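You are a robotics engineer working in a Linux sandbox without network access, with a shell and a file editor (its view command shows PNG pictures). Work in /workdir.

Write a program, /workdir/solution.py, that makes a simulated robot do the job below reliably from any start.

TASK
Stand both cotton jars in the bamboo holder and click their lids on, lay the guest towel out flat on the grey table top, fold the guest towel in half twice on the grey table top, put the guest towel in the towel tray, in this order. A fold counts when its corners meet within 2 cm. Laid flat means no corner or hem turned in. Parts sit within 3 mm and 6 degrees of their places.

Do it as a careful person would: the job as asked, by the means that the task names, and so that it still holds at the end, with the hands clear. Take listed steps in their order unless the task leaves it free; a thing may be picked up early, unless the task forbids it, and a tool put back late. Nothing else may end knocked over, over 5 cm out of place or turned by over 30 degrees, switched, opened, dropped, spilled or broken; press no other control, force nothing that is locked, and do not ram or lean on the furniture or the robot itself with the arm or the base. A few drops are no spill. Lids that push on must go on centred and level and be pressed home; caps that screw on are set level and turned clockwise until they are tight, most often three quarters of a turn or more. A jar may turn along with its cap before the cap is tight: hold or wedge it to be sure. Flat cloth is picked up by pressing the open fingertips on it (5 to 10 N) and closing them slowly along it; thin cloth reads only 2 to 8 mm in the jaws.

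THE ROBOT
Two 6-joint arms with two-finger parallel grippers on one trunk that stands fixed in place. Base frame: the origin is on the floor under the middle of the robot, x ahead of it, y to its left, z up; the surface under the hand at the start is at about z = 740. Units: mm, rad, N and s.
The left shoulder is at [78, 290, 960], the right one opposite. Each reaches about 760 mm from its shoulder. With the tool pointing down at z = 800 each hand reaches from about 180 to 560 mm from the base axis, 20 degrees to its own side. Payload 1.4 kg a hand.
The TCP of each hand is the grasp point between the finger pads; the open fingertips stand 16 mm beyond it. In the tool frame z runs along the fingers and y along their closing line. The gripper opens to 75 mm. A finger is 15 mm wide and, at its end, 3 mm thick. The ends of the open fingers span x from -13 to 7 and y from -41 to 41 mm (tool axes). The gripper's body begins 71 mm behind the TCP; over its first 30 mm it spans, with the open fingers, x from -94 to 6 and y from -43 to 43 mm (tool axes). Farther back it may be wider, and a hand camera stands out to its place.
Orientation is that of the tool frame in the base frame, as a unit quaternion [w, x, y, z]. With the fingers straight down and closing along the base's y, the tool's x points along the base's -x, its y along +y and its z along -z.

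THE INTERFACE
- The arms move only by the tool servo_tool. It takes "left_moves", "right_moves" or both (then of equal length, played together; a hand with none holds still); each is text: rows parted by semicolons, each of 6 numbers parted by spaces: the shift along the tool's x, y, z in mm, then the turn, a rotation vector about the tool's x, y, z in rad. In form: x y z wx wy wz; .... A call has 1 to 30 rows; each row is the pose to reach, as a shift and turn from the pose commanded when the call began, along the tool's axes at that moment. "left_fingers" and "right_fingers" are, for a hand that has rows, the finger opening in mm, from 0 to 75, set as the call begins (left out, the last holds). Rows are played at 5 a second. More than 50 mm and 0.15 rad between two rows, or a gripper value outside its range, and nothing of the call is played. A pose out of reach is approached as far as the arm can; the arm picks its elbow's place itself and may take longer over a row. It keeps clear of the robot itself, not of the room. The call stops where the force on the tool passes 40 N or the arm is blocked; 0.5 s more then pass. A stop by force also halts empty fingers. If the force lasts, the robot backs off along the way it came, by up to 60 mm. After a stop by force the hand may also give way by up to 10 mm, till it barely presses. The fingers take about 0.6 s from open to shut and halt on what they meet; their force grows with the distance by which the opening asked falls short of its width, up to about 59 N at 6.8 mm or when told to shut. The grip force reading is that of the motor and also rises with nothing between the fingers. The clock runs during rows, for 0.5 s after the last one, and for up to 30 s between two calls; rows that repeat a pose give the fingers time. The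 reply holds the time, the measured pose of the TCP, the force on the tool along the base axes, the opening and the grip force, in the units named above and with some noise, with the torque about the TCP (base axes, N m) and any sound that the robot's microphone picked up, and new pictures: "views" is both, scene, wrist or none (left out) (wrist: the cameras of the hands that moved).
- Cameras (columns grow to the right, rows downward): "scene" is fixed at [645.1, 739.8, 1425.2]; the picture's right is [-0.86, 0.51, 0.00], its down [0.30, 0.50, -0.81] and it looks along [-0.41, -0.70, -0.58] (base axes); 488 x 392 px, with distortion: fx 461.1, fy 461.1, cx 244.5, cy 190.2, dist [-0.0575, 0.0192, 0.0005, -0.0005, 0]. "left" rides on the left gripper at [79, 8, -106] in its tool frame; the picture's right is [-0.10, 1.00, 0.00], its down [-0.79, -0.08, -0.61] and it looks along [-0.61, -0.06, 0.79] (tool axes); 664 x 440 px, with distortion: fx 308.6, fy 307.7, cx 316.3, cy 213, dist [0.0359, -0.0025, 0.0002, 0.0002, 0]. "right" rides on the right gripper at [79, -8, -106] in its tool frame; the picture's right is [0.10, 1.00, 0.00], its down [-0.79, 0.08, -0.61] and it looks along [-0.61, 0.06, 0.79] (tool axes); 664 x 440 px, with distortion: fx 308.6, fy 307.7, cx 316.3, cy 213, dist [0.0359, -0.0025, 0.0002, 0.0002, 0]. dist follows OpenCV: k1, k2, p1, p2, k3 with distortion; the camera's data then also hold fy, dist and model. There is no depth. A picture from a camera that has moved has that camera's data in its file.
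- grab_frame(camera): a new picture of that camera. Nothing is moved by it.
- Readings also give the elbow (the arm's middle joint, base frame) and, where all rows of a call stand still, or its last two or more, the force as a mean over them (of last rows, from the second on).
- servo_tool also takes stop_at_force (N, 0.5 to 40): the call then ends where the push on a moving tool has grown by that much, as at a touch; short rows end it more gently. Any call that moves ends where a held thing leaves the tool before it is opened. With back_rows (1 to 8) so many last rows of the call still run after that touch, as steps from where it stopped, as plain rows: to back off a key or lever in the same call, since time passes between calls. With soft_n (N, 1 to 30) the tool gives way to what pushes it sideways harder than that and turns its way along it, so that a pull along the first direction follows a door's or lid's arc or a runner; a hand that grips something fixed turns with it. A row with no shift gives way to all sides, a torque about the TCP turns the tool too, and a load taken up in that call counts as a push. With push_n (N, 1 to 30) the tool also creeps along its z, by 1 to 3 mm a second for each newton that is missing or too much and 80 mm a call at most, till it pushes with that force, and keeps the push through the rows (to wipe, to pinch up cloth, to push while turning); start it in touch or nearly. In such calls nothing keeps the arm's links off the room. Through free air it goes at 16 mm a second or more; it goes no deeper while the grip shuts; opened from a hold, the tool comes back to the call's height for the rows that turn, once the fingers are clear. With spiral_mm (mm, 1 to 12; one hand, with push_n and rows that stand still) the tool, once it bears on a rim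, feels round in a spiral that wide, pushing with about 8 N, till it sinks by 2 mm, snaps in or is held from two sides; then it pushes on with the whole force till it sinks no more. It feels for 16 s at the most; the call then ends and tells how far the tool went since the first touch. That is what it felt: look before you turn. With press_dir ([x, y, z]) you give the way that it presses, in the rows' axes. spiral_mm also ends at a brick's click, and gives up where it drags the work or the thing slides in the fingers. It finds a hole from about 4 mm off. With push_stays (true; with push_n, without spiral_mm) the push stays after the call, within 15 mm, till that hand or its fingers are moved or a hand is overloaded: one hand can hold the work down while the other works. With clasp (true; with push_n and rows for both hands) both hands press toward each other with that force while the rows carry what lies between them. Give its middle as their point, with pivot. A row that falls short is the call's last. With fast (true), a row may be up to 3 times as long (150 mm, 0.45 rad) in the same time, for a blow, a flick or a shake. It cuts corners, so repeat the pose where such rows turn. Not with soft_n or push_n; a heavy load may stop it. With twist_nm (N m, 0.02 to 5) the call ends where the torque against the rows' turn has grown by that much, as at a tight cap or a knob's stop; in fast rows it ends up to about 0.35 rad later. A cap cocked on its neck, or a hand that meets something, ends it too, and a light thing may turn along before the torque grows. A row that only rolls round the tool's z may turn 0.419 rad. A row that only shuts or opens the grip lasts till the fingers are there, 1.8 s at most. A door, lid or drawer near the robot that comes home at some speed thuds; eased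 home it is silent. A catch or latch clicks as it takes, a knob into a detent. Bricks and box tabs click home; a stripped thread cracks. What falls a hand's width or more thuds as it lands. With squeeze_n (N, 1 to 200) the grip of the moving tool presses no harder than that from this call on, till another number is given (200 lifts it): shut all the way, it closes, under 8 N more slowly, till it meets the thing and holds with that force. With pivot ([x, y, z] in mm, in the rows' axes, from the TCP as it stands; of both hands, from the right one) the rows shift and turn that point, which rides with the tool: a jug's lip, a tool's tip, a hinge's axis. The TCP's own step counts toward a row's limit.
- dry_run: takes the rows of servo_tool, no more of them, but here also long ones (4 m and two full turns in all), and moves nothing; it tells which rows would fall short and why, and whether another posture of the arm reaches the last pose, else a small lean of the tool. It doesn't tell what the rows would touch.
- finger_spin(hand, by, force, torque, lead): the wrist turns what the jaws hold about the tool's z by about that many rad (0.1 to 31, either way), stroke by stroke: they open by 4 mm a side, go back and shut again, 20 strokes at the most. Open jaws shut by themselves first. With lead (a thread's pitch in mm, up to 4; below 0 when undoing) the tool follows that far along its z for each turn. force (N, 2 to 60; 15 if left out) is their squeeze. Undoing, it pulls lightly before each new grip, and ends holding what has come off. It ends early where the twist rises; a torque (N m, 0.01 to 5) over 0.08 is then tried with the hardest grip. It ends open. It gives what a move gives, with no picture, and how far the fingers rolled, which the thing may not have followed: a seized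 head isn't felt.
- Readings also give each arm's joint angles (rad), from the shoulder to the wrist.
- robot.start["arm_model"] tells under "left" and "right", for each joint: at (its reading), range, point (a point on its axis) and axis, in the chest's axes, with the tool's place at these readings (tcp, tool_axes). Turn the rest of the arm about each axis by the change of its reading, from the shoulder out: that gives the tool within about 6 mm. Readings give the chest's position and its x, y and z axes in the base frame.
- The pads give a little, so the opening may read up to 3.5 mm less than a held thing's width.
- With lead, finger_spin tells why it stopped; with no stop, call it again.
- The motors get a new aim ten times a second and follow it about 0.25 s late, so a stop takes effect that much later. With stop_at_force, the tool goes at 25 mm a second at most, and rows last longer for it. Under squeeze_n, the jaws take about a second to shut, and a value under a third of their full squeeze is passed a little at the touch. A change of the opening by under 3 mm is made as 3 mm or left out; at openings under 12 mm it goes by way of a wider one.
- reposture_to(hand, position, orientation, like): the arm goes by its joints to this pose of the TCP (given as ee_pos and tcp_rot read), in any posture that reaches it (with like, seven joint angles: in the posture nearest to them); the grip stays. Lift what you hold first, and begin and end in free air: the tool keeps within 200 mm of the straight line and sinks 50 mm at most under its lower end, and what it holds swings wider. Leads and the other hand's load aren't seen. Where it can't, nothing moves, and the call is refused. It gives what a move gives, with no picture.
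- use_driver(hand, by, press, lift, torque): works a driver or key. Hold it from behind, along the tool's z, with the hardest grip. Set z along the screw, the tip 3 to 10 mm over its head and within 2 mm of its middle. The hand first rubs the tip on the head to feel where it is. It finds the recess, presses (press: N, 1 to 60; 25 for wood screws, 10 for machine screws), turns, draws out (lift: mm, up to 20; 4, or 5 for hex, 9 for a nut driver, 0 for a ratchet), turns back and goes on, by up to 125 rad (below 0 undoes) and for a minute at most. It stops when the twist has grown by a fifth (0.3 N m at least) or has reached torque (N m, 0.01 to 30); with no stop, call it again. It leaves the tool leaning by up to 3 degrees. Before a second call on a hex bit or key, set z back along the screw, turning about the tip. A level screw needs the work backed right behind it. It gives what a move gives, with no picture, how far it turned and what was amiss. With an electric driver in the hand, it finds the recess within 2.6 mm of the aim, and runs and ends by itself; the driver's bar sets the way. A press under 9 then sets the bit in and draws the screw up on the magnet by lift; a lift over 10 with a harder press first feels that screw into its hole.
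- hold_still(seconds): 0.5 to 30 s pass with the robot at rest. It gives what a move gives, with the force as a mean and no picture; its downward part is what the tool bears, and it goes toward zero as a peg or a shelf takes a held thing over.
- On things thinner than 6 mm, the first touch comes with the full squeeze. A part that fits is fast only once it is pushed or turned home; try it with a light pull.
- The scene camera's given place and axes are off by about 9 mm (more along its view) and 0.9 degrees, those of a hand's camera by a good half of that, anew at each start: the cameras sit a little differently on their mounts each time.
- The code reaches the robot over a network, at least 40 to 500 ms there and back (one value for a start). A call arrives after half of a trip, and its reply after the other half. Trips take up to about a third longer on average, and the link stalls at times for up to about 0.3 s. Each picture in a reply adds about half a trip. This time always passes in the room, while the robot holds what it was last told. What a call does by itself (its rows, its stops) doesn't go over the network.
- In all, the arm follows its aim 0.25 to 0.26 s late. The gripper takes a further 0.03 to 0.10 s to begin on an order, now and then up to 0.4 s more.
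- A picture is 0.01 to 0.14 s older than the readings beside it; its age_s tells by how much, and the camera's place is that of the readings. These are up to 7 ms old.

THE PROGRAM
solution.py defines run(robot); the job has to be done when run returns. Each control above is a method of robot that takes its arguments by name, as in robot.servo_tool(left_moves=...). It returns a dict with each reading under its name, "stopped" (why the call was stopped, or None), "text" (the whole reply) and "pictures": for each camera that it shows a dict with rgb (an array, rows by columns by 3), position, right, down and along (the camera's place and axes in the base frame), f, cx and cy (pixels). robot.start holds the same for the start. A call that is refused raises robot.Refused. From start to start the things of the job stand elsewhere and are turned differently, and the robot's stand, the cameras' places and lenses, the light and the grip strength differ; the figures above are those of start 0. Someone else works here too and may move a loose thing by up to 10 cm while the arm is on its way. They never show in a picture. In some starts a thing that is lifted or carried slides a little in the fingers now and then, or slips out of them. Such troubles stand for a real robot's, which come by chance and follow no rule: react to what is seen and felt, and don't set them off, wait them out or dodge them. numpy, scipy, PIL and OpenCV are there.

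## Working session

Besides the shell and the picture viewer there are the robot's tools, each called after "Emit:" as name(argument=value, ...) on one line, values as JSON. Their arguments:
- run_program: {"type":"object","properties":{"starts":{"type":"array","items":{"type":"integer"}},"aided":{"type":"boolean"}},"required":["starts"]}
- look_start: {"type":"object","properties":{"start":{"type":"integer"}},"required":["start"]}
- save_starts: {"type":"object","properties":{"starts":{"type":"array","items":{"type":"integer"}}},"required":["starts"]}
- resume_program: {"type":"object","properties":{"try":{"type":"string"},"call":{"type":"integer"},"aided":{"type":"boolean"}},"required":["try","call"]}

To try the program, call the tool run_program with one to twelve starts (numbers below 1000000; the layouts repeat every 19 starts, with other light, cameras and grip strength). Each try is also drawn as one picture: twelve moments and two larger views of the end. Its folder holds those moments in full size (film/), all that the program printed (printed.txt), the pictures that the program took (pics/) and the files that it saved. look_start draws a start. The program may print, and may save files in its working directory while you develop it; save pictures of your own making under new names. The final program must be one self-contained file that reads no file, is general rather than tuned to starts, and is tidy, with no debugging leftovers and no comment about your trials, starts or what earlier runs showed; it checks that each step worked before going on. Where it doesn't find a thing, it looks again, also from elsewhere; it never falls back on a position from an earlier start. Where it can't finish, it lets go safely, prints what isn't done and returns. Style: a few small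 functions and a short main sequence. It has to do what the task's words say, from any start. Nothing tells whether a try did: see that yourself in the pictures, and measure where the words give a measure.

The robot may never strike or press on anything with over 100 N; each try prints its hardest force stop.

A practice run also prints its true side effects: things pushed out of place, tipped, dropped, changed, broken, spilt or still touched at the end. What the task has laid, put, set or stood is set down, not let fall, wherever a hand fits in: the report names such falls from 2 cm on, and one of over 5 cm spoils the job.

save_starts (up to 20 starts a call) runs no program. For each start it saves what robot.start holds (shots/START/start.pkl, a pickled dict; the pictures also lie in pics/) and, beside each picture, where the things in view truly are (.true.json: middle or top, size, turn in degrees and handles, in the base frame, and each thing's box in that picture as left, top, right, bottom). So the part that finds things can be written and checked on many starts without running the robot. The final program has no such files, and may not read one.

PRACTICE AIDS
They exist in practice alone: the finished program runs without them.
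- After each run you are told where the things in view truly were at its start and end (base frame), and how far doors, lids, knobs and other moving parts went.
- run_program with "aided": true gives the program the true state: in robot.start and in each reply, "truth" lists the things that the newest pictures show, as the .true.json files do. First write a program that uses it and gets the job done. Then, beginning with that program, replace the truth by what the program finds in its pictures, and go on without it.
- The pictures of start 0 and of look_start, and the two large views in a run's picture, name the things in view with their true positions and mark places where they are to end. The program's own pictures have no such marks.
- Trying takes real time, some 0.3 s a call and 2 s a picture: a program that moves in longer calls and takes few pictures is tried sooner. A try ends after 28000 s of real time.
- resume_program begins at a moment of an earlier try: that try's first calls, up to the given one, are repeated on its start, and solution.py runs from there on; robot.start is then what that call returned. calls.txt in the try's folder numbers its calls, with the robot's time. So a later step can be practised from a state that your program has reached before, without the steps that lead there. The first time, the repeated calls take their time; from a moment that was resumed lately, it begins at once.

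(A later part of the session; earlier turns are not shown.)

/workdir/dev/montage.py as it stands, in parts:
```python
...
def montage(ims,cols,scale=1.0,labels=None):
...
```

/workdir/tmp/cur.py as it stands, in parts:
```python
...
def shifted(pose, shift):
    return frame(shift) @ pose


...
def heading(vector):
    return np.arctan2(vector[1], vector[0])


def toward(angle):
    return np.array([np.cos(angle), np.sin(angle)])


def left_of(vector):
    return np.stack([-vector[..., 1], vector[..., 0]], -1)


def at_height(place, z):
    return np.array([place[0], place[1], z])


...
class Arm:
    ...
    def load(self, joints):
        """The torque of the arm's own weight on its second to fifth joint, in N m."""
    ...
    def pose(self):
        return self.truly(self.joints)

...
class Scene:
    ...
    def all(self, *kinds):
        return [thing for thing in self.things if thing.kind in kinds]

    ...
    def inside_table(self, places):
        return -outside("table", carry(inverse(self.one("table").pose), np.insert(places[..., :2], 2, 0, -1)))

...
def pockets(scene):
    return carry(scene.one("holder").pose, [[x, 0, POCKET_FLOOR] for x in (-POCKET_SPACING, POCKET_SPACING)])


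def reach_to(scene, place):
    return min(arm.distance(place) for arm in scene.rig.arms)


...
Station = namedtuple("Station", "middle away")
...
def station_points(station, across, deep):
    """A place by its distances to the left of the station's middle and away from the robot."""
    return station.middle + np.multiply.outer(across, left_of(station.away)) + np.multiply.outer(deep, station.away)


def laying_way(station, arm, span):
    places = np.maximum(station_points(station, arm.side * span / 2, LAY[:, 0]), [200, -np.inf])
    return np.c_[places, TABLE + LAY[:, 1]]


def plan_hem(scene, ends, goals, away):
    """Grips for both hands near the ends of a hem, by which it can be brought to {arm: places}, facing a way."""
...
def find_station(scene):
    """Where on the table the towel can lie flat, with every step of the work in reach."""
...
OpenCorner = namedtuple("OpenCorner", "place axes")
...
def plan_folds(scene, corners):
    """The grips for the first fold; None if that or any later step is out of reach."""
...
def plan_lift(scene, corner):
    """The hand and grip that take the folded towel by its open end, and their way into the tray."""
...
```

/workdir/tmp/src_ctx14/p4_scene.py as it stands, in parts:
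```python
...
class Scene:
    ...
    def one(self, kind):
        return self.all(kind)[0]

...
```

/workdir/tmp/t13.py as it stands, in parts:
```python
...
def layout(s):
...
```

View /workdir/tmp/v.png

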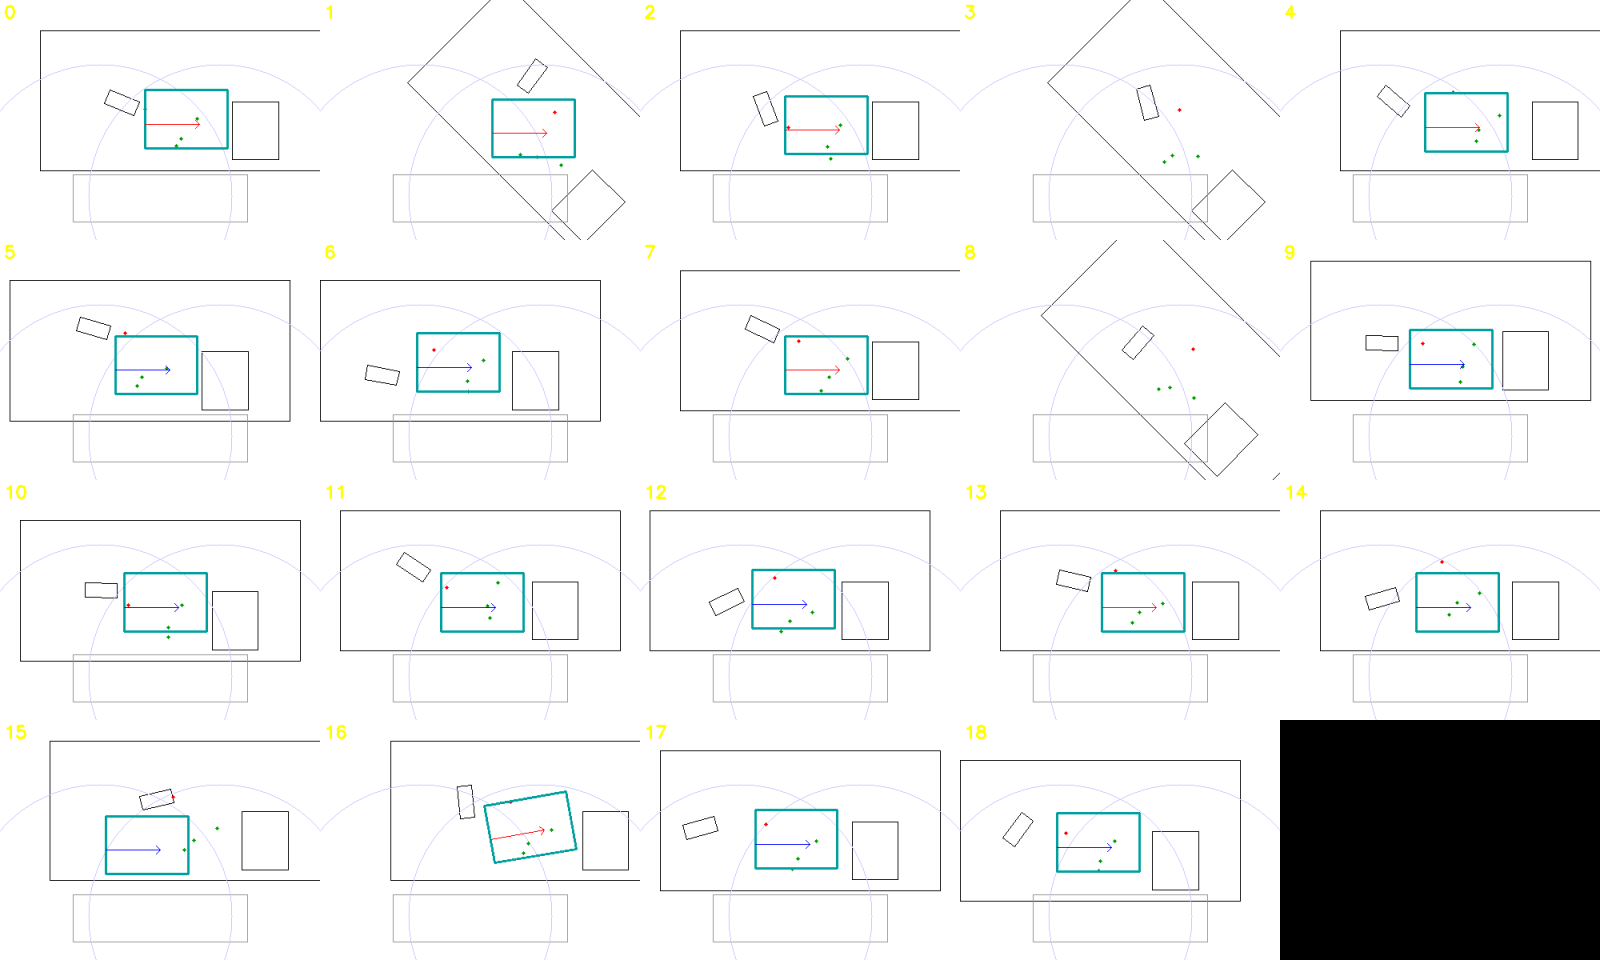

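```bash
cd /workdir; cat > tmp/t51.py <<'EOF'
import sys;sys.path.insert(0,'/workdir/tmp');from t13 import *
for s in map(int,sys.argv[1:]):
    sc,tw=layout(s);h=sc.one('holder');print('\nlayout',s,h.place,np.degrees(S.heading(h.pose[:,0])).round(),[round(S.reach_to(sc,p)) for p in S.pockets(sc)])
    base=[(t,t.pose.copy()) for t in sc.things if t.kind in('holder','green jar','lid')]
    for d in (45,75):
      for ang in (0,30,60,90):
        for t,p in base:t.pose=S.shifted(p,S.at_height(d*S.toward(np.radians(ang)),0))
        print(d,ang,[round(S.reach_to(sc,p)) for p in S.pockets(sc)],end=' ')
        try:S.find_station(sc)
        except S.Failed:pass
        print()
EOF
(python3 tmp/t51.py 3 0 > tmp/a.txt &  python3 tmp/t51.py 8 16 > tmp/b.txt; wait); cat tmp/a.txt tmp/b.txt; cat src/p4_scene.py
```

```text
layout 3 [ 528. -135.  740.] -165.0 [539, 453]
45 0 [582, 496] 
45 30 [583, 498] station -19.9564833249396 [ 400. -400.] 0.0 
45 60 [574, 489] station -17.601269010367243 [ 400. -400.] 0.0 
45 90 [555, 471] station -16.693012753137157 [ 400. -385.] 0.0 
75 0 [610, 525] 
75 30 [613, 527] station -17.56103359462277 [ 400. -400.] 0.0 
75 60 [598, 513] station -14.2869508416055 [ 400. -370.] 0.0 
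75 90 [568, 484] station -13.215721085499144 [ 400. -370.] 0.0 

layout 0 [527. 192. 740.] -112.0 [488, 475]
45 0 [532, 517] station -4.967997367749374 [ 445. -130.] 0.0 
45 30 [524, 506] station 2.0546796497083917 [ 445. -115.] 0.0 
45 60 [506, 486] station 7.540886396600724 [ 430. -115.] 0.0 
45 90 [484, 462] station 8.532372574449704 [ 430. -115.] 0.0 
75 0 [562, 546] station -1.4146256503989199 [ 415. -130.] 0.0 
75 30 [549, 528] station 7.674045896988021 [ 430. -115.] 0.0 
75 60 [521, 495] station 12.832723231360294 [ 430. -100.] 0.0 
75 90 [483, 457] station 14.207448356223598 [ 430. -100.] 0.0 

layout 8 [527. -88. 740.] 139.0 [532, 497]
45 0 [575, 536] 
45 30 [577, 542] 
45 60 [568, 536] 
45 90 [549, 520] 
75 0 [603, 563] 
75 30 [606, 572] 
75 60 [592, 557] 
75 90 [563, 520] 

layout 16 [632.5  70.8 740. ] -174.0 [655, 579]
45 0 [697, 620] station -5.8533583954293595 [ 490. -220.] 20.0 
45 30 [685, 607] station -5.603305555885013 [ 490. -220.] 20.0 
45 60 [664, 586] station -5.4719392307321435 [ 490. -220.] 20.0 
45 90 [641, 562] station -5.469020239440972 [ 490. -220.] 20.0 
75 0 [726, 648] station 0.6603529656839353 [445. 185.] -10.0 
75 30 [705, 626] station -2.49071626471925 [ 490. -190.] 20.0 
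75 60 [672, 592] station -2.9889730897177027 [ 490. -205.] 20.0 
75 90 [633, 553] station -3.123419197827536 [ 490. -205.] 20.0 


# ---------------------------------------------------------------- the things on the table

class Thing:
    """A thing of some kind; its pose has the origin in the middle of its foot. Its seat is its pocket's number."""

    def __init__(self, kind, pose, seat=None):
        self.kind, self.pose, self.seat = kind, pose, seat

    @property
    def place(self):
        return self.pose[:3, 3]


Sighting = namedtuple("Sighting", "arm joints thing fit")
SIGHTING_NOISE = np.array([0.4, 0.4, 0.4, 0.0015, 0.0015, 0.0015])


def adjust(arms, sightings, rounds=8):
    """Fit the arms' errors and the things' places to all sightings; tell each sighting's misfit."""
    things = list(dict.fromkeys(s.thing for s in sightings))
    postures = {id(s.joints): (s.arm, s.joints, s.arm.load(s.joints)) for s in sightings}
    whiten = np.array([np.linalg.inv(np.linalg.cholesky(np.eye(6) + s.fit.gain * SIGHTING_NOISE**2 @ s.fit.gain.T))
                       for s in sightings])
    count = len(USUAL_ERRORS)
    scale = np.r_[ERROR_SPREAD, 100, 100, 1]
    columns = np.array([np.r_[count * arms.index(s.arm) + np.arange(count),
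                              2 * count + 3 * things.index(s.thing) + np.arange(3)] for s in sightings])

    def slide(step):
        return nudge([step[0], step[1], 0, 0, 0, step[2]])

    def misfits(change):
        cameras = {key: inverse(arm.truly(joints, arm.errors + change[:count], load) @ arm.mount)
                   for key, (arm, joints, load) in postures.items()}
        moved = slide(change[count:])
        twists = [twist_of(inverse(s.fit.seen) @ cameras[id(s.joints)] @ s.thing.pose @ moved) for s in sightings]
        raw = [s.fit.gain @ twist - s.fit.offset for s, twist in zip(sightings, twists)]
        return np.einsum("nij,nj->ni", whiten, raw)

    for _ in range(rounds):
        misfit = misfits(0 * scale)
        slopes = np.stack([(misfits(1e-4 * change) - misfit) / 1e-4 for change in np.diag(scale)], -1)
        weight = 1 / np.hypot(1, length(misfit) / max(4, 2 * np.median(length(misfit))))
        design = np.zeros((len(sightings), 6, 2 * count + 3 * len(things)))
        np.put_along_axis(design, columns[:, None].repeat(6, 1), slopes * weight[:, None, None], 2)
        design = design.reshape(-1, design.shape[2])
        drift = np.r_[np.ravel([(arm.errors - USUAL_ERRORS) / ERROR_SPREAD for arm in arms]), [0] * 3 * len(things)]
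        step = -np.linalg.solve(design.T @ design + np.eye(len(drift)),
                                design.T @ (misfit * weight[:, None]).ravel() + drift)
        for arm, change in zip(arms, step[:2 * count].reshape(2, -1)):
            arm.errors = arm.errors + change * ERROR_SPREAD
        for thing, change in zip(things, step[2 * count:].reshape(-1, 3)):
            thing.pose = thing.pose @ slide(change * scale[count:] * [1, 1, len(KINDS[thing.kind].size) - 1])
    return length(misfits(0 * scale))


def convincing(found, shown=0.6, matched=0.6):
    return found is not None and found.shown >= shown and found.matched >= matched


def first_sightings(views, kind):
    """Sightings of a thing that there is one of, each view on its own, before the arms are fitted."""
    finds = []
    for view in views:
        score, pose = spot([view], kind, view.arm.foot, 800)[0]
        found = fit(view, kind, pose, 10, ROUGHLY) if score > 0.45 else None
        if convincing(found):
            finds.append((view, pose, found))
    if not finds:
        return []
    middle = min((pose for _, pose, _ in finds), key=lambda p: sum(length(p - q)[:2].sum() for _, q, _ in finds))
    thing, sightings = Thing(kind, middle), []
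    for view, pose, found in finds:
        if pose[:3, 0] @ middle[:3, 0] < 0:
            found = fit(view, kind, pose @ frame(rotation=about_z(np.pi)), 10, ROUGHLY)
        if found and length(pose[:2, 3] - middle[:2, 3]) < 130 and abs(pose[:3, 0] @ middle[:3, 0]) > 0.9:
            sightings.append(Sighting(view.arm, view.joints, thing, found))
    return sightings


# Where the hands look from at first: degrees inward, distance, height, degrees of tilt and of spin.
SURVEY = [(-70, 200, 985, -5, 0), (-30, 190, 975, -10, 0), (-15, 330, 1120, 35, 100), (0, 190, 975, -10, 0),
          (10, 330, 990, 5, 0), (15, 300, 920, 10, 35), (25, 330, 1120, 35, -100), (38, 330, 1000, 5, 0),
          (48, 210, 975, -10, 0)]
NEEDED = {"table": 1, "holder": 1, "tray": 1, "lid": 2, "green jar": 1, "white jar": 1}


def hand_points(opening):
    """Points on the fingers, the gripper's body and the camera, in the tool's frame."""
    finger = np.vstack([FINGER, [[-20, 45, -12], [6, 62, -72], [-45, 55, -72]]]) - [0, (75 - opening) / 2, 0]
    finger = np.vstack([finger, (finger + np.roll(finger, 1, 0)) / 2])
    body = np.array(list(itertools.product((-94, -60, -27, 6), (-43, 0, 43), (-71, -105, -150))))
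    camera = np.array(list(itertools.product((40, 65, 93), (-22, 22), (-96, -125))))
    return np.vstack([finger, finger * [1, -1, 1], body, camera])


class Scene:
    """What is known of the things on the table, and moves that keep clear of them."""

    def __init__(self, rig):
        self.rig, self.things, self.sightings, self.barred = rig, [], [], []

    def all(self, *kinds):
        return [thing for thing in self.things if thing.kind in kinds]

    def one(self, kind):
        return self.all(kind)[0]

    def inside_table(self, places):
        return -outside("table", carry(inverse(self.one("table").pose), np.insert(places[..., :2], 2, 0, -1)))

    def stand_gap(self, points):
        """The least distance of some points from the robot's platform and from the feet of its arms."""
        gaps = [(abs(points - [50, 0, 828]) - [118, 437, 33]).max(1)]
        gaps += [np.maximum(length((points - arm.foot)[:, :2]) - 66, abs(points[:, 2] - 930) - 80) for arm in self.rig.arms]
        return np.min(gaps)

    def gap(self, points, ignore=()):
        """The least distance of some points from the things and from the robot's stand."""
        gaps = [self.stand_gap(points)]
        for thing in self.things:
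            if thing.kind != "table" and thing not in ignore:
                local = carry(inverse(thing.pose), points)
                gaps.append(np.maximum(outside(thing.kind, local), local[:, 2] - KINDS[thing.kind].height).min())
        return min(gaps)

    def room(self, arm, pose, opening=None, ignore=()):
        """The least distance of a hand, and of what it holds, from anything.

        The robot keeps its own distance from its stand, and goes by its readings for that.
        """
        points = hand_points(arm.opening if opening is None else opening)
        as_read = self.stand_gap(carry(arm.built(pose), points)) - 2
        if arm.held:
            points = np.vstack([points, carry(arm.held.pose, drum(JAR_RADIUS, (0, 20))[::4])])
        points = carry(pose, points)
        return min(as_read, self.gap(points, ignore), points[:, 2].min() - TABLE)

    def way(self, arm, goal, room=12):
        """The lowest way to a pose that has room, or else the one with most room: up, across and down."""
        start, best = arm.aim, (-np.inf, None)
        room = min(room, max(12, min(self.room(arm, start), self.room(arm, goal)) - 5))
        for level in np.arange(min(start[2, 3], goal[2, 3]), max(start[2, 3], goal[2, 3], 980) + 12, 12):
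            across = [raised(start, level)] + arm.swing(raised(start, level), raised(goal, level))
            halves = [between(a, b, 0.5) for a, b in zip(across, across[1:])]
            least = min(min(self.room(arm, pose), 1000 * arm.slack(pose)) for pose in across[1:-1] + halves)
            if least >= room:
                return across + [goal]
            best = max(best, (least, across), key=by_first)
        return best[1] + [goal]

    def go(self, goals, room=12, **options):
        return self.rig.move({arm: self.way(arm, goal, room) for arm, goal in goals.items()}, **options)

    def look(self, goals, room=40, **options):
        self.go(goals, room, rest=1, **options)
        return self.rig.views(*goals)

    def park(self, *arms):
        goals = {arm: arm.polar(-0.3, 240, 980) for arm in arms}
        goals = {arm: goal for arm, goal in goals.items() if length(arm.place - goal[:3, 3]) > 30}
        if goals:
            self.go(goals, room=40)

    def viewpoint(self, arm, place, distance, swerve=0.0):
        """The steepest pose from which a hand's camera sees a place well clear of the fingers."""
        ahead = arm.mount[:3, 3] + distance * np.array([-0.29, 0, 0.957])
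        for tilt, closer in itertools.product(np.radians(np.arange(-15, 55, 5)), (1, 0.87)):
            rotation = aimed(arm.bearing(place) + swerve, tilt)
            pose = frame(place - rotation @ (ahead * [1, 1, closer]), rotation)
            if arm.slack(pose) > 0.06 and self.room(arm, pose, 75) > 25 and pose[2, 3] > TABLE + 125:
                return pose
        return None

    def view_of(self, arm, place, distance, swerve=0.0):
        """A list with one hand's view of a place, the other being parked; it is empty if that is out of reach."""
        pose = self.viewpoint(arm, place, distance, swerve)
        if pose is None:
            return []
        self.park(self.rig.other(arm))
        return self.look({arm: pose})

    def sight(self, views, reach):
        """Fit each thing in each view, from where it is thought to be."""
        sightings = []
        for view, thing in itertools.product(views, [thing for thing in self.all(*NEEDED) if thing.seat is None]):
            bare = view.without(self.all(*JARS)) if thing.kind == "holder" else view
            found = fit(bare, thing.kind, thing.pose, reach, ROUGHLY)
            if convincing(found, 0.45 if len(KINDS[thing.kind].size) == 1 else 0.05, 0.5):
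                sightings.append(Sighting(view.arm, view.joints, thing, found))
        return sightings

    def discover(self, views, kind):
        """Add the things of a kind that are still missing and that the views bear out."""
        for score, pose in spot(views, kind, (350, 0), 720, count=5):
            thing = Thing(kind, pose)
            if len(self.all(kind)) == NEEDED[kind] or score < (0.2 if kind == "table" else 0.4):
                break
            if kind == "table" or (self.inside_table(thing.place) > 0 and self.gap(thing.place[None], self.all("towel")) > 10
                                   and any(convincing(fit(v, kind, pose, 6, ROUGHLY), 0.35) for v in views)):
                self.things.append(thing)

    def missing(self):
        return [kind for kind, count in NEEDED.items() if len(self.all(kind)) < count]

    def learn(self, views, reach):
        """Look for what is missing, and fit arms and things to the views anew."""
        for kind in self.missing():
            self.discover(views, kind)
        self.sightings = self.sight(views, reach)
        adjust(self.rig.arms, self.sightings, 5)

    def least_seen(self, views):
        """The place on the table, within an arm's reach, of which the views show least."""
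        grid = Grid((350, 0), 720, 20)
        seen = np.max([view.from_above(view.clear, grid, TABLE + 50)[1] for view in views], 0)
        near = np.min([length(grid.places - arm.foot[:2]) for arm in self.rig.arms], 0) < 700
        lack = cv2.blur(near * (self.inside_table(grid.places) > 20) * np.maximum(0, 0.6 - seen), (7, 7))
        return at_height(grid.places[np.unravel_index(lack.argmax(), lack.shape)], TABLE + 30)

    def survey(self):
        """Look round and find the things; each arm sees holder and tray if it can, which ties the two together."""
        arms, views = self.rig.arms, []
        for posts in zip(SURVEY[::-1], SURVEY):
            views += self.look({arm: arm.polar(np.radians(p[0]), p[1], p[2], *np.radians(p[3:]))
                                for arm, p in zip(arms, posts)})
        for arm in arms:
            pictures = [view.picture for view in views if view.arm is arm]
            arm.white = table_white(pictures)
            fit_mount(arm, pictures)
        seen = self.calibrate(views)
        for arm, thing in itertools.product(arms, self.all("holder", "tray")):
            if seen.count((arm, thing.kind)) < 2:
                views += self.view_of(arm, thing.place, 400)
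        self.calibrate(views)
        for _ in range(6):
            if self.missing():
                place = self.least_seen(views)
                views += self.view_of(min(arms, key=lambda arm: arm.distance(place)), place, 380)
                self.learn(views, 5)
        if self.missing():
            raise Failed("found no " + " and no ".join(self.missing()))

    def calibrate(self, views):
        """Fit arms and things to some views, from coarse to fine; tell which arm has seen which landmark well."""
        arms, self.things = self.rig.arms, []
        for arm in arms:
            arm.errors = USUAL_ERRORS.copy()
        rough = first_sightings(views, "holder") + first_sightings(views, "tray")
        if rough:
            adjust(arms, rough)
        self.discover(views, "table")
        if not self.things:
            raise Failed("found no table")
        for reach in (20, 12):
            adjust(arms, rough + self.sight(views, reach), 5)
        for reach in (8, 4):
            self.learn(views, reach)
        grid = Grid((350, 0), 500, 10)
        heap = cv2.blur(evidence(views, "teal", grid, TABLE + 15), (17, 17)) - length(grid.places) / 2000
        self.things.append(Thing("towel", frame(at_height(grid.places.reshape(-1, 2)[heap.argmax()], TABLE))))
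        return [(sighting.arm, sighting.thing.kind) for sighting in rough]

    def moved(self, thing, pose):
        """Note a thing's new pose, with what stands on it; the sightings made so far keep the old ones."""
        change = pose @ inverse(thing.pose)
        riders = [other for other in self.things if other.place[2] > thing.place[2] + 1
                  and outside(thing.kind, carry(inverse(thing.pose), other.place)) < 0]
        for one in [thing] + riders:
            before = copy.copy(one)
            self.sightings = [s._replace(thing=before) if s.thing is one else s for s in self.sightings]
            one.pose = change @ one.pose

    def footings(self, view, thing):
        """The poses that look like a thing's own from a view: a loose one may have dropped onto the holder or a jar."""
        if thing.kind not in LOOSE or thing.seat is not None:
            return [thing.pose]
        holder, ray = self.one("holder"), thing.place + UP * KINDS[thing.kind].height / 2 - view.camera[:3, 3]
        sunk = POCKET_FLOOR + (JAR_HEIGHT - LID_PLUG) * (thing.kind == "lid")
        poses = [shifted(thing.pose, ray * (TABLE + z - thing.place[2]) / ray[2]) for z in (0, HOLDER_TOP, sunk)]
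        on_top, in_seat = (carry(inverse(holder.pose), pose[:3, 3]) for pose in poses[1:])
        borne = [True, outside("holder", on_top) < 8, length(abs(in_seat[:2]) - [POCKET_SPACING, 0]) < 10]
        return list(itertools.compress(poses, borne))

    def measure(self, view, thing, shown=0.2):
        """A thing's pose as one view shows it, if it is about where it was."""
        bare, best = view.without(self.all(*JARS)) if thing.kind == "holder" else view, (0, None)
        for guess in self.footings(view, thing):
            found = fit(bare, thing.kind, guess, 8)
            if convincing(found, shown, {"white jar": 0.38, "green jar": 0.45}.get(thing.kind, 0.6)):
                pose = view.camera @ found.seen
                yaw = heading(pose[:, 0]) * (len(KINDS[thing.kind].size) - 1)
                best = max(best, (found.matched, frame(at_height(pose[:2, 3], guess[2, 3]), about_z(yaw))), key=by_first)
        return best[1]

    def refind(self, view, thing, near=None):
        """Measure a thing anew, also if someone has moved it; tell how far off it was (None: not found)."""
        before = thing.place
        pose = self.measure(view, thing)
        if pose is None:
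            others = [other.place for other in self.all(thing.kind) if other is not thing]
            for score, guess in spot([view], thing.kind, before if near is None else near, 150, before[2], count=2):
                if pose is None and score > 0.3 and all(length(guess[:2, 3] - p[:2]) > 25 for p in others):
                    if guess[:3, 0] @ thing.pose[:3, 0] < 0:
                        guess = guess @ frame(rotation=about_z(np.pi))
                    pose = self.measure(view, Thing(thing.kind, guess, thing.seat), 0.4)
        if pose is None:
            return None
        if length(twist_of(inverse(thing.pose) @ pose) * [1, 1, 1, 0, 0, 80 * (thing.kind == "holder")]) > 4:
            self.moved(thing, pose)
        self.sightings += self.sight([view], 5)
        adjust(self.rig.arms, self.sightings, 2)
        pose = self.measure(view, thing)
        thing.pose = thing.pose if pose is None else pose
        return length(thing.place - before)

    def search(self, thing, also=()):
        """Look for a thing from above, where it was and at other places, from one side after the other."""
        for swerve, place in itertools.product((0, 0.7, -0.7), [thing.place, *also]):
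            place = at_height(place, thing.place[2] + KINDS[thing.kind].height / 2)
            arms = sorted(self.rig.arms, key=lambda arm: (arm.held is not None, arm.distance(place)))
            for view in self.view_of(arms[0], place, 360, swerve) or self.view_of(arms[1], place, 360, swerve):
                if self.refind(view, thing, place) is not None:
                    return view
        raise Failed("the %s is not to be found" % thing.kind)
```

```bash
cd /workdir; cat > tmp/t52.py <<'EOF'
import sys;sys.path.insert(0,'/workdir/tmp');from t13 import *
for s in map(int,sys.argv[1:]):
    sc,tw=layout(s);h=sc.one('holder');print('\nlayout',s,h.place,np.degrees(S.heading(h.pose[:,0])).round(),'tray',sc.one('tray').place,'table',sc.one('table').place)
    for t in sc.things:
        if t.kind in('holder','green jar','lid'):t.pose=S.shifted(t.pose,np.array([400,0,0]))
    try:S.find_station(sc)
    except S.Failed:pass
    print()
    for yaw in (-20,-10,0,10):
      print('yaw',yaw)
      for x in (385,415,445):
        row=''
        for y in range(-150,-451,-30):
            st=S.Station(np.array([x,y],float),S.toward(np.radians(yaw)));F=S.station_points(st,np.array([1,-1,1,-1])*206,np.array([1,1,-1,-1])*145)
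            ways={a:S.laying_way(st,a,386)[[0,-1]] for a in sc.rig.arms}
            if sc.inside_table(F).min()<0: row+=' t';continue
            if not all(S.plan_hem(sc,F[2:]+o*st.away,ways,st.away) for o in(-10,20)): row+=' h';continue
            if not S.plan_lift(sc,S.OpenCorner(F[3]+190*st.away+140*S.left_of(st.away),np.array([S.left_of(st.away),-st.away]))): row+=' l';continue
            row+=' O' if S.plan_folds(sc,F) else ' f'
        print(x,row)
EOF
(python3 tmp/t52.py 3 > tmp/a.txt &  python3 tmp/t52.py 8 > tmp/b.txt; wait); cat tmp/a.txt tmp/b.txt
```

```text
layout 8 [527. -88. 740.] 139.0 tray [  45. -504.  740.] table [ 416. -345.  740.]
station -25.278479756955647 [490. -25.] -40.0 
yaw -20
385  t t h h h h h h h h h
415  t h h h h h h h h h h
445  l l l l l l h h h h h
yaw -10
385  t t t h h h h h h h h
415  t t l l l l h h h h h
445  t l l l l l l h h h h
yaw 0
385  t t t l l h h h h h h
415  t t l l l l l l l h h
445  t l l l l l l l l h h
yaw 10
385  t t t h h h h h h h h
415  t t l l l h h h h h h
445  t l l l l l l l l l hTraceback (most recent call last):
  File "/workdir/tmp/t52.py", line 3, in <module>
    sc,tw=layout(s);h=sc.one('holder');print('\nlayout',s,h.place,np.degrees(S.heading(h.pose[:,0])).round(),'tray',sc.one('tray').place,'table',sc.one('table').place)
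          ~~~~~~^^^
  File "/workdir/tmp/t13.py", line 11, in layout
    if t['name'] in NAME: T[NAME[t['name']]]=S.Thing(NAME[t['name']],S.frame([c[0],c[1],740],S.about_z(np.radians(t['yaw']))))
                                             ^^^^^^^
AttributeError: module 'cur' has no attribute 'Thing'
```

```bash
cd /workdir; python3 - <<'EOF'
import json,glob,numpy as np,cv2,sys
sys.path.insert(0,'dev');from montage import montage
ims=[]
for s in range(19):
    T={}
    for f in glob.glob(f'/workdir/shots/{s}/pics/*.true.json')+glob.glob(f'/workdir/shots/{s+19}/pics/*.true.json'):
        for t in json.load(open(f))['things']: T[t['name']]=t
    tb=T['grey table top'];c=np.array(tb.get('centre',tb.get('top'))[:2]);a=np.radians(tb['yaw']);R=np.array([[np.cos(a),np.sin(a)],[-np.sin(a),np.cos(a)]])
    print(s,c.round(),round(tb['yaw']),tb['size'] if s==0 else '',*['%s%s'%(n[:9],(R@(np.array(t.get('centre',t.get('top'))[:2])-c)).round().astype(int).tolist()) for n,t in sorted(T.items()) if not any(k in n for k in('jar','lid','guest','table'))])
    if s in(1,3,8): ims.append(cv2.imread(glob.glob(f'/workdir/shots/{s}/pics/*scene.png')[0]))
print([(n,t.get('size')) for n,t in T.items()])
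cv2.imwrite('tmp/v.png',montage(ims,3,1.2,['1','3','8']))
EOF
```

```text
0 [ 538. -100.] -90 [1380.0, 680.0] bamboo ho[-292, -11] towel tra[375, -150] tray[375, -150]
1 [ 380. -380.] -135  bamboo ho[-284, 113] towel tra[375, -149]
2 [ 538. -100.] -90  bamboo ho[-274, -40] towel tra[375, -150] tray[375, -150]
3 [ 380. -380.] -135  bamboo ho[-278, -69] towel tra[375, -149] tray[375, -149]
4 [ 538. -200.] -90  bamboo ho[-434, -2] tray[375, -150]
5 [488.  50.] -90  bamboo ho[-283, 111] towel tra[375, -150] tray[375, -150]
6 [488. 100.] -90  bamboo ho[-391, -123] towel tra[375, -150] tray[375, -150]
7 [ 538. -100.] -90  bamboo ho[-290, 58] towel tra[375, -150] tray[375, -150]
8 [ 416. -345.] -135  bamboo ho[-260, -103] towel tra[375, -150]
9 [588. -50.] -90  bamboo ho[-342, -63] tray[375, -150]
10 [488.   0.] -90  bamboo ho[-295, 2] towel tra[375, -150] tray[375, -150]
11 [538.   0.] -90  bamboo ho[-335, 69] towel tra[375, -150] tray[375, -150]
12 [538.  50.] -90  bamboo ho[-318, -105] towel tra[375, -150] tray[375, -150]
13 [ 538. -100.] -90  bamboo ho[-335, -1] tray[375, -150]
14 [ 538. -100.] -90  bamboo ho[-391, -89] towel tra[375, -150] tray[375, -150]
15 [ 588. -150.] -90  bamboo ho[-186, 92] tray[375, -150]
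16 [ 588. -250.] -90  bamboo ho[-291, 126] tray[375, -150]
17 [538.   0.] -90  bamboo ho[-500, -36] towel tra[375, -150] tray[375, -150]
18 [488. 100.] -90  bamboo ho[-411, 6] towel tra[375, -150] tray[375, -150]
[('bamboo holder', [160.0, 73.0, 20.0]), ('cotton bud jar', [49.0, 49.0, 70.0]), ('cotton pad jar', [49.0, 49.0, 70.0]), ('bamboo lid', [49.0, 49.0, 28.0]), ('guest towel', None), ('grey table top', [1380.0, 680.0]), ('tray', [218.0, 278.0]), ('towel tray', [230.0, 290.0, 25.0])]
```

View /workdir/tmp/v.png

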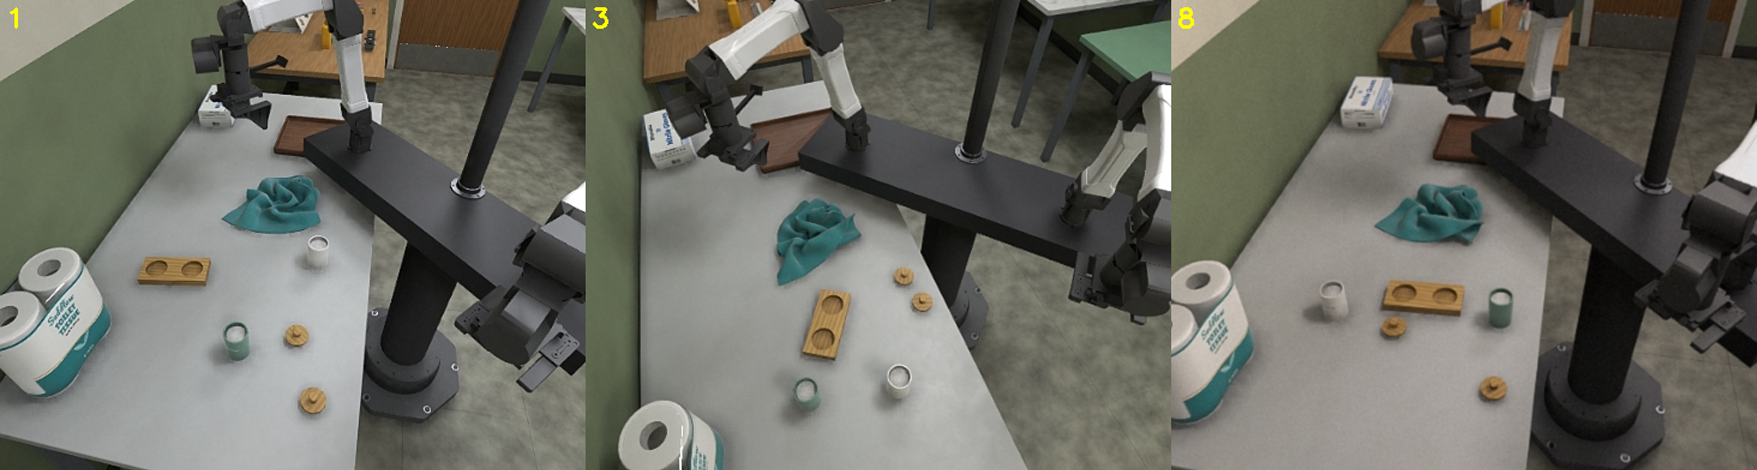

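```bash
cd /workdir; cat src/p2_motion.py; sed -n '/^Kind\|^KINDS/,/^def outside/p' src/p3_vision.py | cut -c1-170; sed -n '/^def outside/,/^$/p' src/p3_vision.py; sed -n '/^def aimed/,/^$/p;/^def between/,/^$/p' src/p1_geometry.py; sed -n '/    def slack/,$p' src/p1_geometry.py
```

```text
# ---------------------------------------------------------------- moving

ROW_SHIFT, ROW_TURN = 45.0, 0.13


def rows_between(first, last, step):
    shift = length(last[:3, 3] - first[:3, 3])
    swing = length(turn_of(first[:3, :3].T @ last[:3, :3]))
    return int(np.ceil(max(1, shift / step, swing / ROW_TURN)))


class Rig:
    """The robot, commanded in true poses."""

    def __init__(self, robot):
        self.robot, self.heard, self.stopped = robot, "", False
        self.arms = (Arm("left"), Arm("right"))
        self.note(robot.start)
        for arm in self.arms:
            arm.order = arm.reading

    def other(self, arm):
        return self.arms[arm is self.arms[0]]

    def note(self, reply):
        self.reply = reply
        self.heard += str(reply.get("heard", ""))
        for arm in self.arms:
            w, x, y, z = reply[arm.name + "_tcp_rot"]
            arm.reading = frame(reply[arm.name + "_ee_pos"], Rotation.from_quat([x, y, z, w]).as_matrix())
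            arm.joints = arm.solve(arm.reading)
            arm.opening = reply[arm.name + "_opening"]
            arm.force = np.array(reply[arm.name + "_ft_force"])

    def send(self, rows, fingers=None, touching=False, **options):
        """Play {arm: [pose from the last order, ...]} in one call; tell whether it stopped early."""
        for arm, poses in rows.items():
            options[arm.name + "_moves"] = "; ".join(" ".join("%.4f" % v for v in twist_of(p)) for p in poses)
            if fingers is not None:
                options[arm.name + "_fingers"] = fingers
        self.note(self.robot.servo_tool(**options))
        self.stopped = bool(self.reply["stopped"]) or any("out of reach" in key for key in self.reply)
        for arm, poses in rows.items():
            # The standing order is not told: after a stop or a push it is the reading, and near it in free air.
            arm.calls = 1 if self.stopped or "push_n" in options else min(arm.calls + 1, 6)
            arm.order = between(arm.reading, arm.order @ poses[-1], 1 if touching and arm.calls > 1 else 1 - 1 / arm.calls)
        return self.stopped

    def play(self, steps, views=None, **options):
        """Play {arm: [pose, ...]}, a row for each pose."""
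        count = len(next(iter(steps.values())))
        for begin in range(0, count, 30):
            if views and begin + 30 >= count:
                options["views"] = views
            if self.send({arm: [inverse(arm.order) @ arm.built(pose) for pose in poses[begin:begin + 30]]
                          for arm, poses in steps.items()}, **options):
                break
        return self.stopped

    def move(self, ways, step=ROW_SHIFT, rest=0, **options):
        """Move in straight lines through {arm: [pose, ...]}, both arms in time, and rest so many rows."""
        steps = {arm: [arm.aim] for arm in ways}
        for index in range(max(len(way) for way in ways.values())):
            goals = {arm: way[min(index, len(way) - 1)] for arm, way in ways.items()}
            count = max(rows_between(steps[arm][-1], goal, step) for arm, goal in goals.items())
            for arm, goal in goals.items():
                steps[arm] += [between(steps[arm][-1], goal, (k + 1) / count) for k in range(count)]
        return self.play({arm: poses[1:] + poses[-1:] * rest for arm, poses in steps.items()}, **options)

    def stay(self, arms, rows, **options):
        return self.send({arm: [np.eye(4)] * rows for arm in arms}, **options)

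    def press(self, arm, force):
        """Push straight down from where the tool rests, slowly up to a force, and ease off again."""
        shares = np.r_[np.linspace(0.1, 1, 10), 1, 1, 0.7, 0.4, 0.15, 0]
        return self.play({arm: [arm.pressing(arm.pose, force * share) for share in shares]})

    def views(self, *arms):
        """Pictures from some hands, once they have come to rest."""
        for _ in range(4):
            before = [arm.place for arm in arms]
            self.stay(arms, 1, views="wrist")
            if max(length(arm.place - place) for arm, place in zip(arms, before)) < 2.5:
                break
        return [View(arm, self.reply["pictures"][arm.name], self.other(arm).body()) for arm in arms]
Kind = namedtuple("Kind", "size height spot outlines")
KINDS = {
    "holder": Kind((160, 72), HOLDER_TOP, ("bamboo", 10, 5, (-40, -3), (12, 20)),
                   [(slab(160.4, 72.1, (0.6, HOLDER_TOP)), "brown", -0.26)]
                   + [(ring(25.9, 19.8, x), "dark", -0.12) for x in (-POCKET_SPACING, POCKET_SPACING)]),
    "tray": Kind((230, 290), 25, ("walnut", 12, 10, (-50, -6), (14, 34)),
                 [(slab(227, 287.4, (4.8, 26.9)), "brown", -0.26)]),
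    "table": Kind((1400, 700), 0, ("grey", 0, 16, (-90, -8), (8, 70)), [(slab(1400.7, 697, (-1.1,)), "light", 0.58)]),
    "lid": Kind((49,), KNOB_TOP, ("bamboo", 10, 2.5, (-25, -3), (6, 12)),
                [(drum(24.4, (LID_PLUG, LID_TOP)), "brown", -0.26)]),
    "green jar": Kind((49,), JAR_HEIGHT, ("sage", 69, 1.5, (-3, -0.5), (-25, -15)),
                      [(drum(24.3, (1.5, 70.4)), "tint", -0.14)]),
    "white jar": Kind((49,), JAR_HEIGHT, ("ridge", 69.8, 1.5, (-2.5, -0.5), (-7, -4.5)),
                      [(ring(22.4, 69.8), "dark", -0.7), (ring(23.8, 69.8), "light", 0.5),
                       (drum(24.3, (1.5, 70.4)), "either", 0)]),
    "towel": Kind((240,), 60, None, []),
}


def outside(kind, places):
def outside(kind, places):
    """How far places, in a thing's own frame, lie outside its footprint."""
    size = np.array(KINDS[kind].size)
    if len(size) == 1:
        return length(places[..., :2]) - size[0] / 2
    beyond = abs(places[..., :2]) - size / 2
    return length(np.maximum(beyond, 0)) + np.minimum(beyond.max(-1), 0)

def between(first, last, share):
    swing = turn(share * turn_of(first[:3, :3].T @ last[:3, :3]))
    return frame(first[:3, 3] + share * (last[:3, 3] - first[:3, 3]), first[:3, :3] @ swing)

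def aimed(bearing, tilt=0.0, spin=0.0):
    """The tool pointing down, leaned out along a bearing by tilt and rolled about its axis by spin."""
    return about_z(bearing) @ about_y(-tilt) @ about_z(spin) @ DOWN

    def slack(self, pose):
        """How far, in rad, the joints stay from their ends, and the elbow from straight; below zero: out of reach."""
        joints = self.to_joints(pose)
        return min(((joints - LOWEST) * [1, 1, 0.5, 1, 1, 1]).min(), (HIGHEST - joints).min())

    def pressing(self, pose, force):
        """The pose to aim at so that the soft joints push straight down with a force, the tool resting at a pose."""
        joints = self.to_joints(pose)
        levers = self.chain(joints)[0][2, 3] - np.array([self.chain(joints + step)[0][2, 3] for step in np.eye(6) / 1000])
        return self.truly(joints + force * levers / STIFFNESS)

    def swing(self, first, last):
        """Poses from one to another with the joints turning evenly, no lower than a straight line."""
        start, end = self.to_joints(first), self.to_joints(last)
        count = rows_between(first, last, ROW_SHIFT)
        path = [self.truly(start + (end - start) * (k + 1) / count) for k in range(count)]
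        heights = np.linspace(first[2, 3], last[2, 3], count + 1)[1:]
        return [raised(pose, z) for pose, z in zip(path[:-1], heights)] + [last]

    def bearing(self, place):
        return heading(np.asarray(place)[:2] - self.foot[:2])

    def distance(self, place):
        return length(np.asarray(place)[:2] - self.foot[:2])

    def polar(self, inward, distance, z, tilt=0.0, spin=0.0):
        """A pose by its bearing toward the robot's middle and its distance from the arm's foot."""
        bearing = -self.side * inward
        place = at_height(self.foot[:2] + distance * toward(bearing), z)
        return frame(place, aimed(bearing, tilt, -self.side * spin))

    def body(self, pose=None):
        """Points along the arm and its hand, at a pose or as they stand."""
        tool, places = self.chain(self.joints if pose is None else self.to_joints(pose))
        line = np.vstack([places, carry(tool, [[-44, 0, -100], [0, 0, -30], [0, 0, -100], [79, 0, -106]])])
        return np.linspace(line[:-1], line[1:], 6).reshape(-1, 3)

    @property
    def pose(self):
        return self.truly(self.joints)

    @property
    def place(self):
        return self.pose[:3, 3]

    @property
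    def aim(self):
        """The pose that the arm was last told to take."""
        return self.truly(self.solve(self.order))

    def built(self, pose):
        """What the arm reads when it truly is at a pose."""
        return self.chain(self.to_joints(pose))[0]
```

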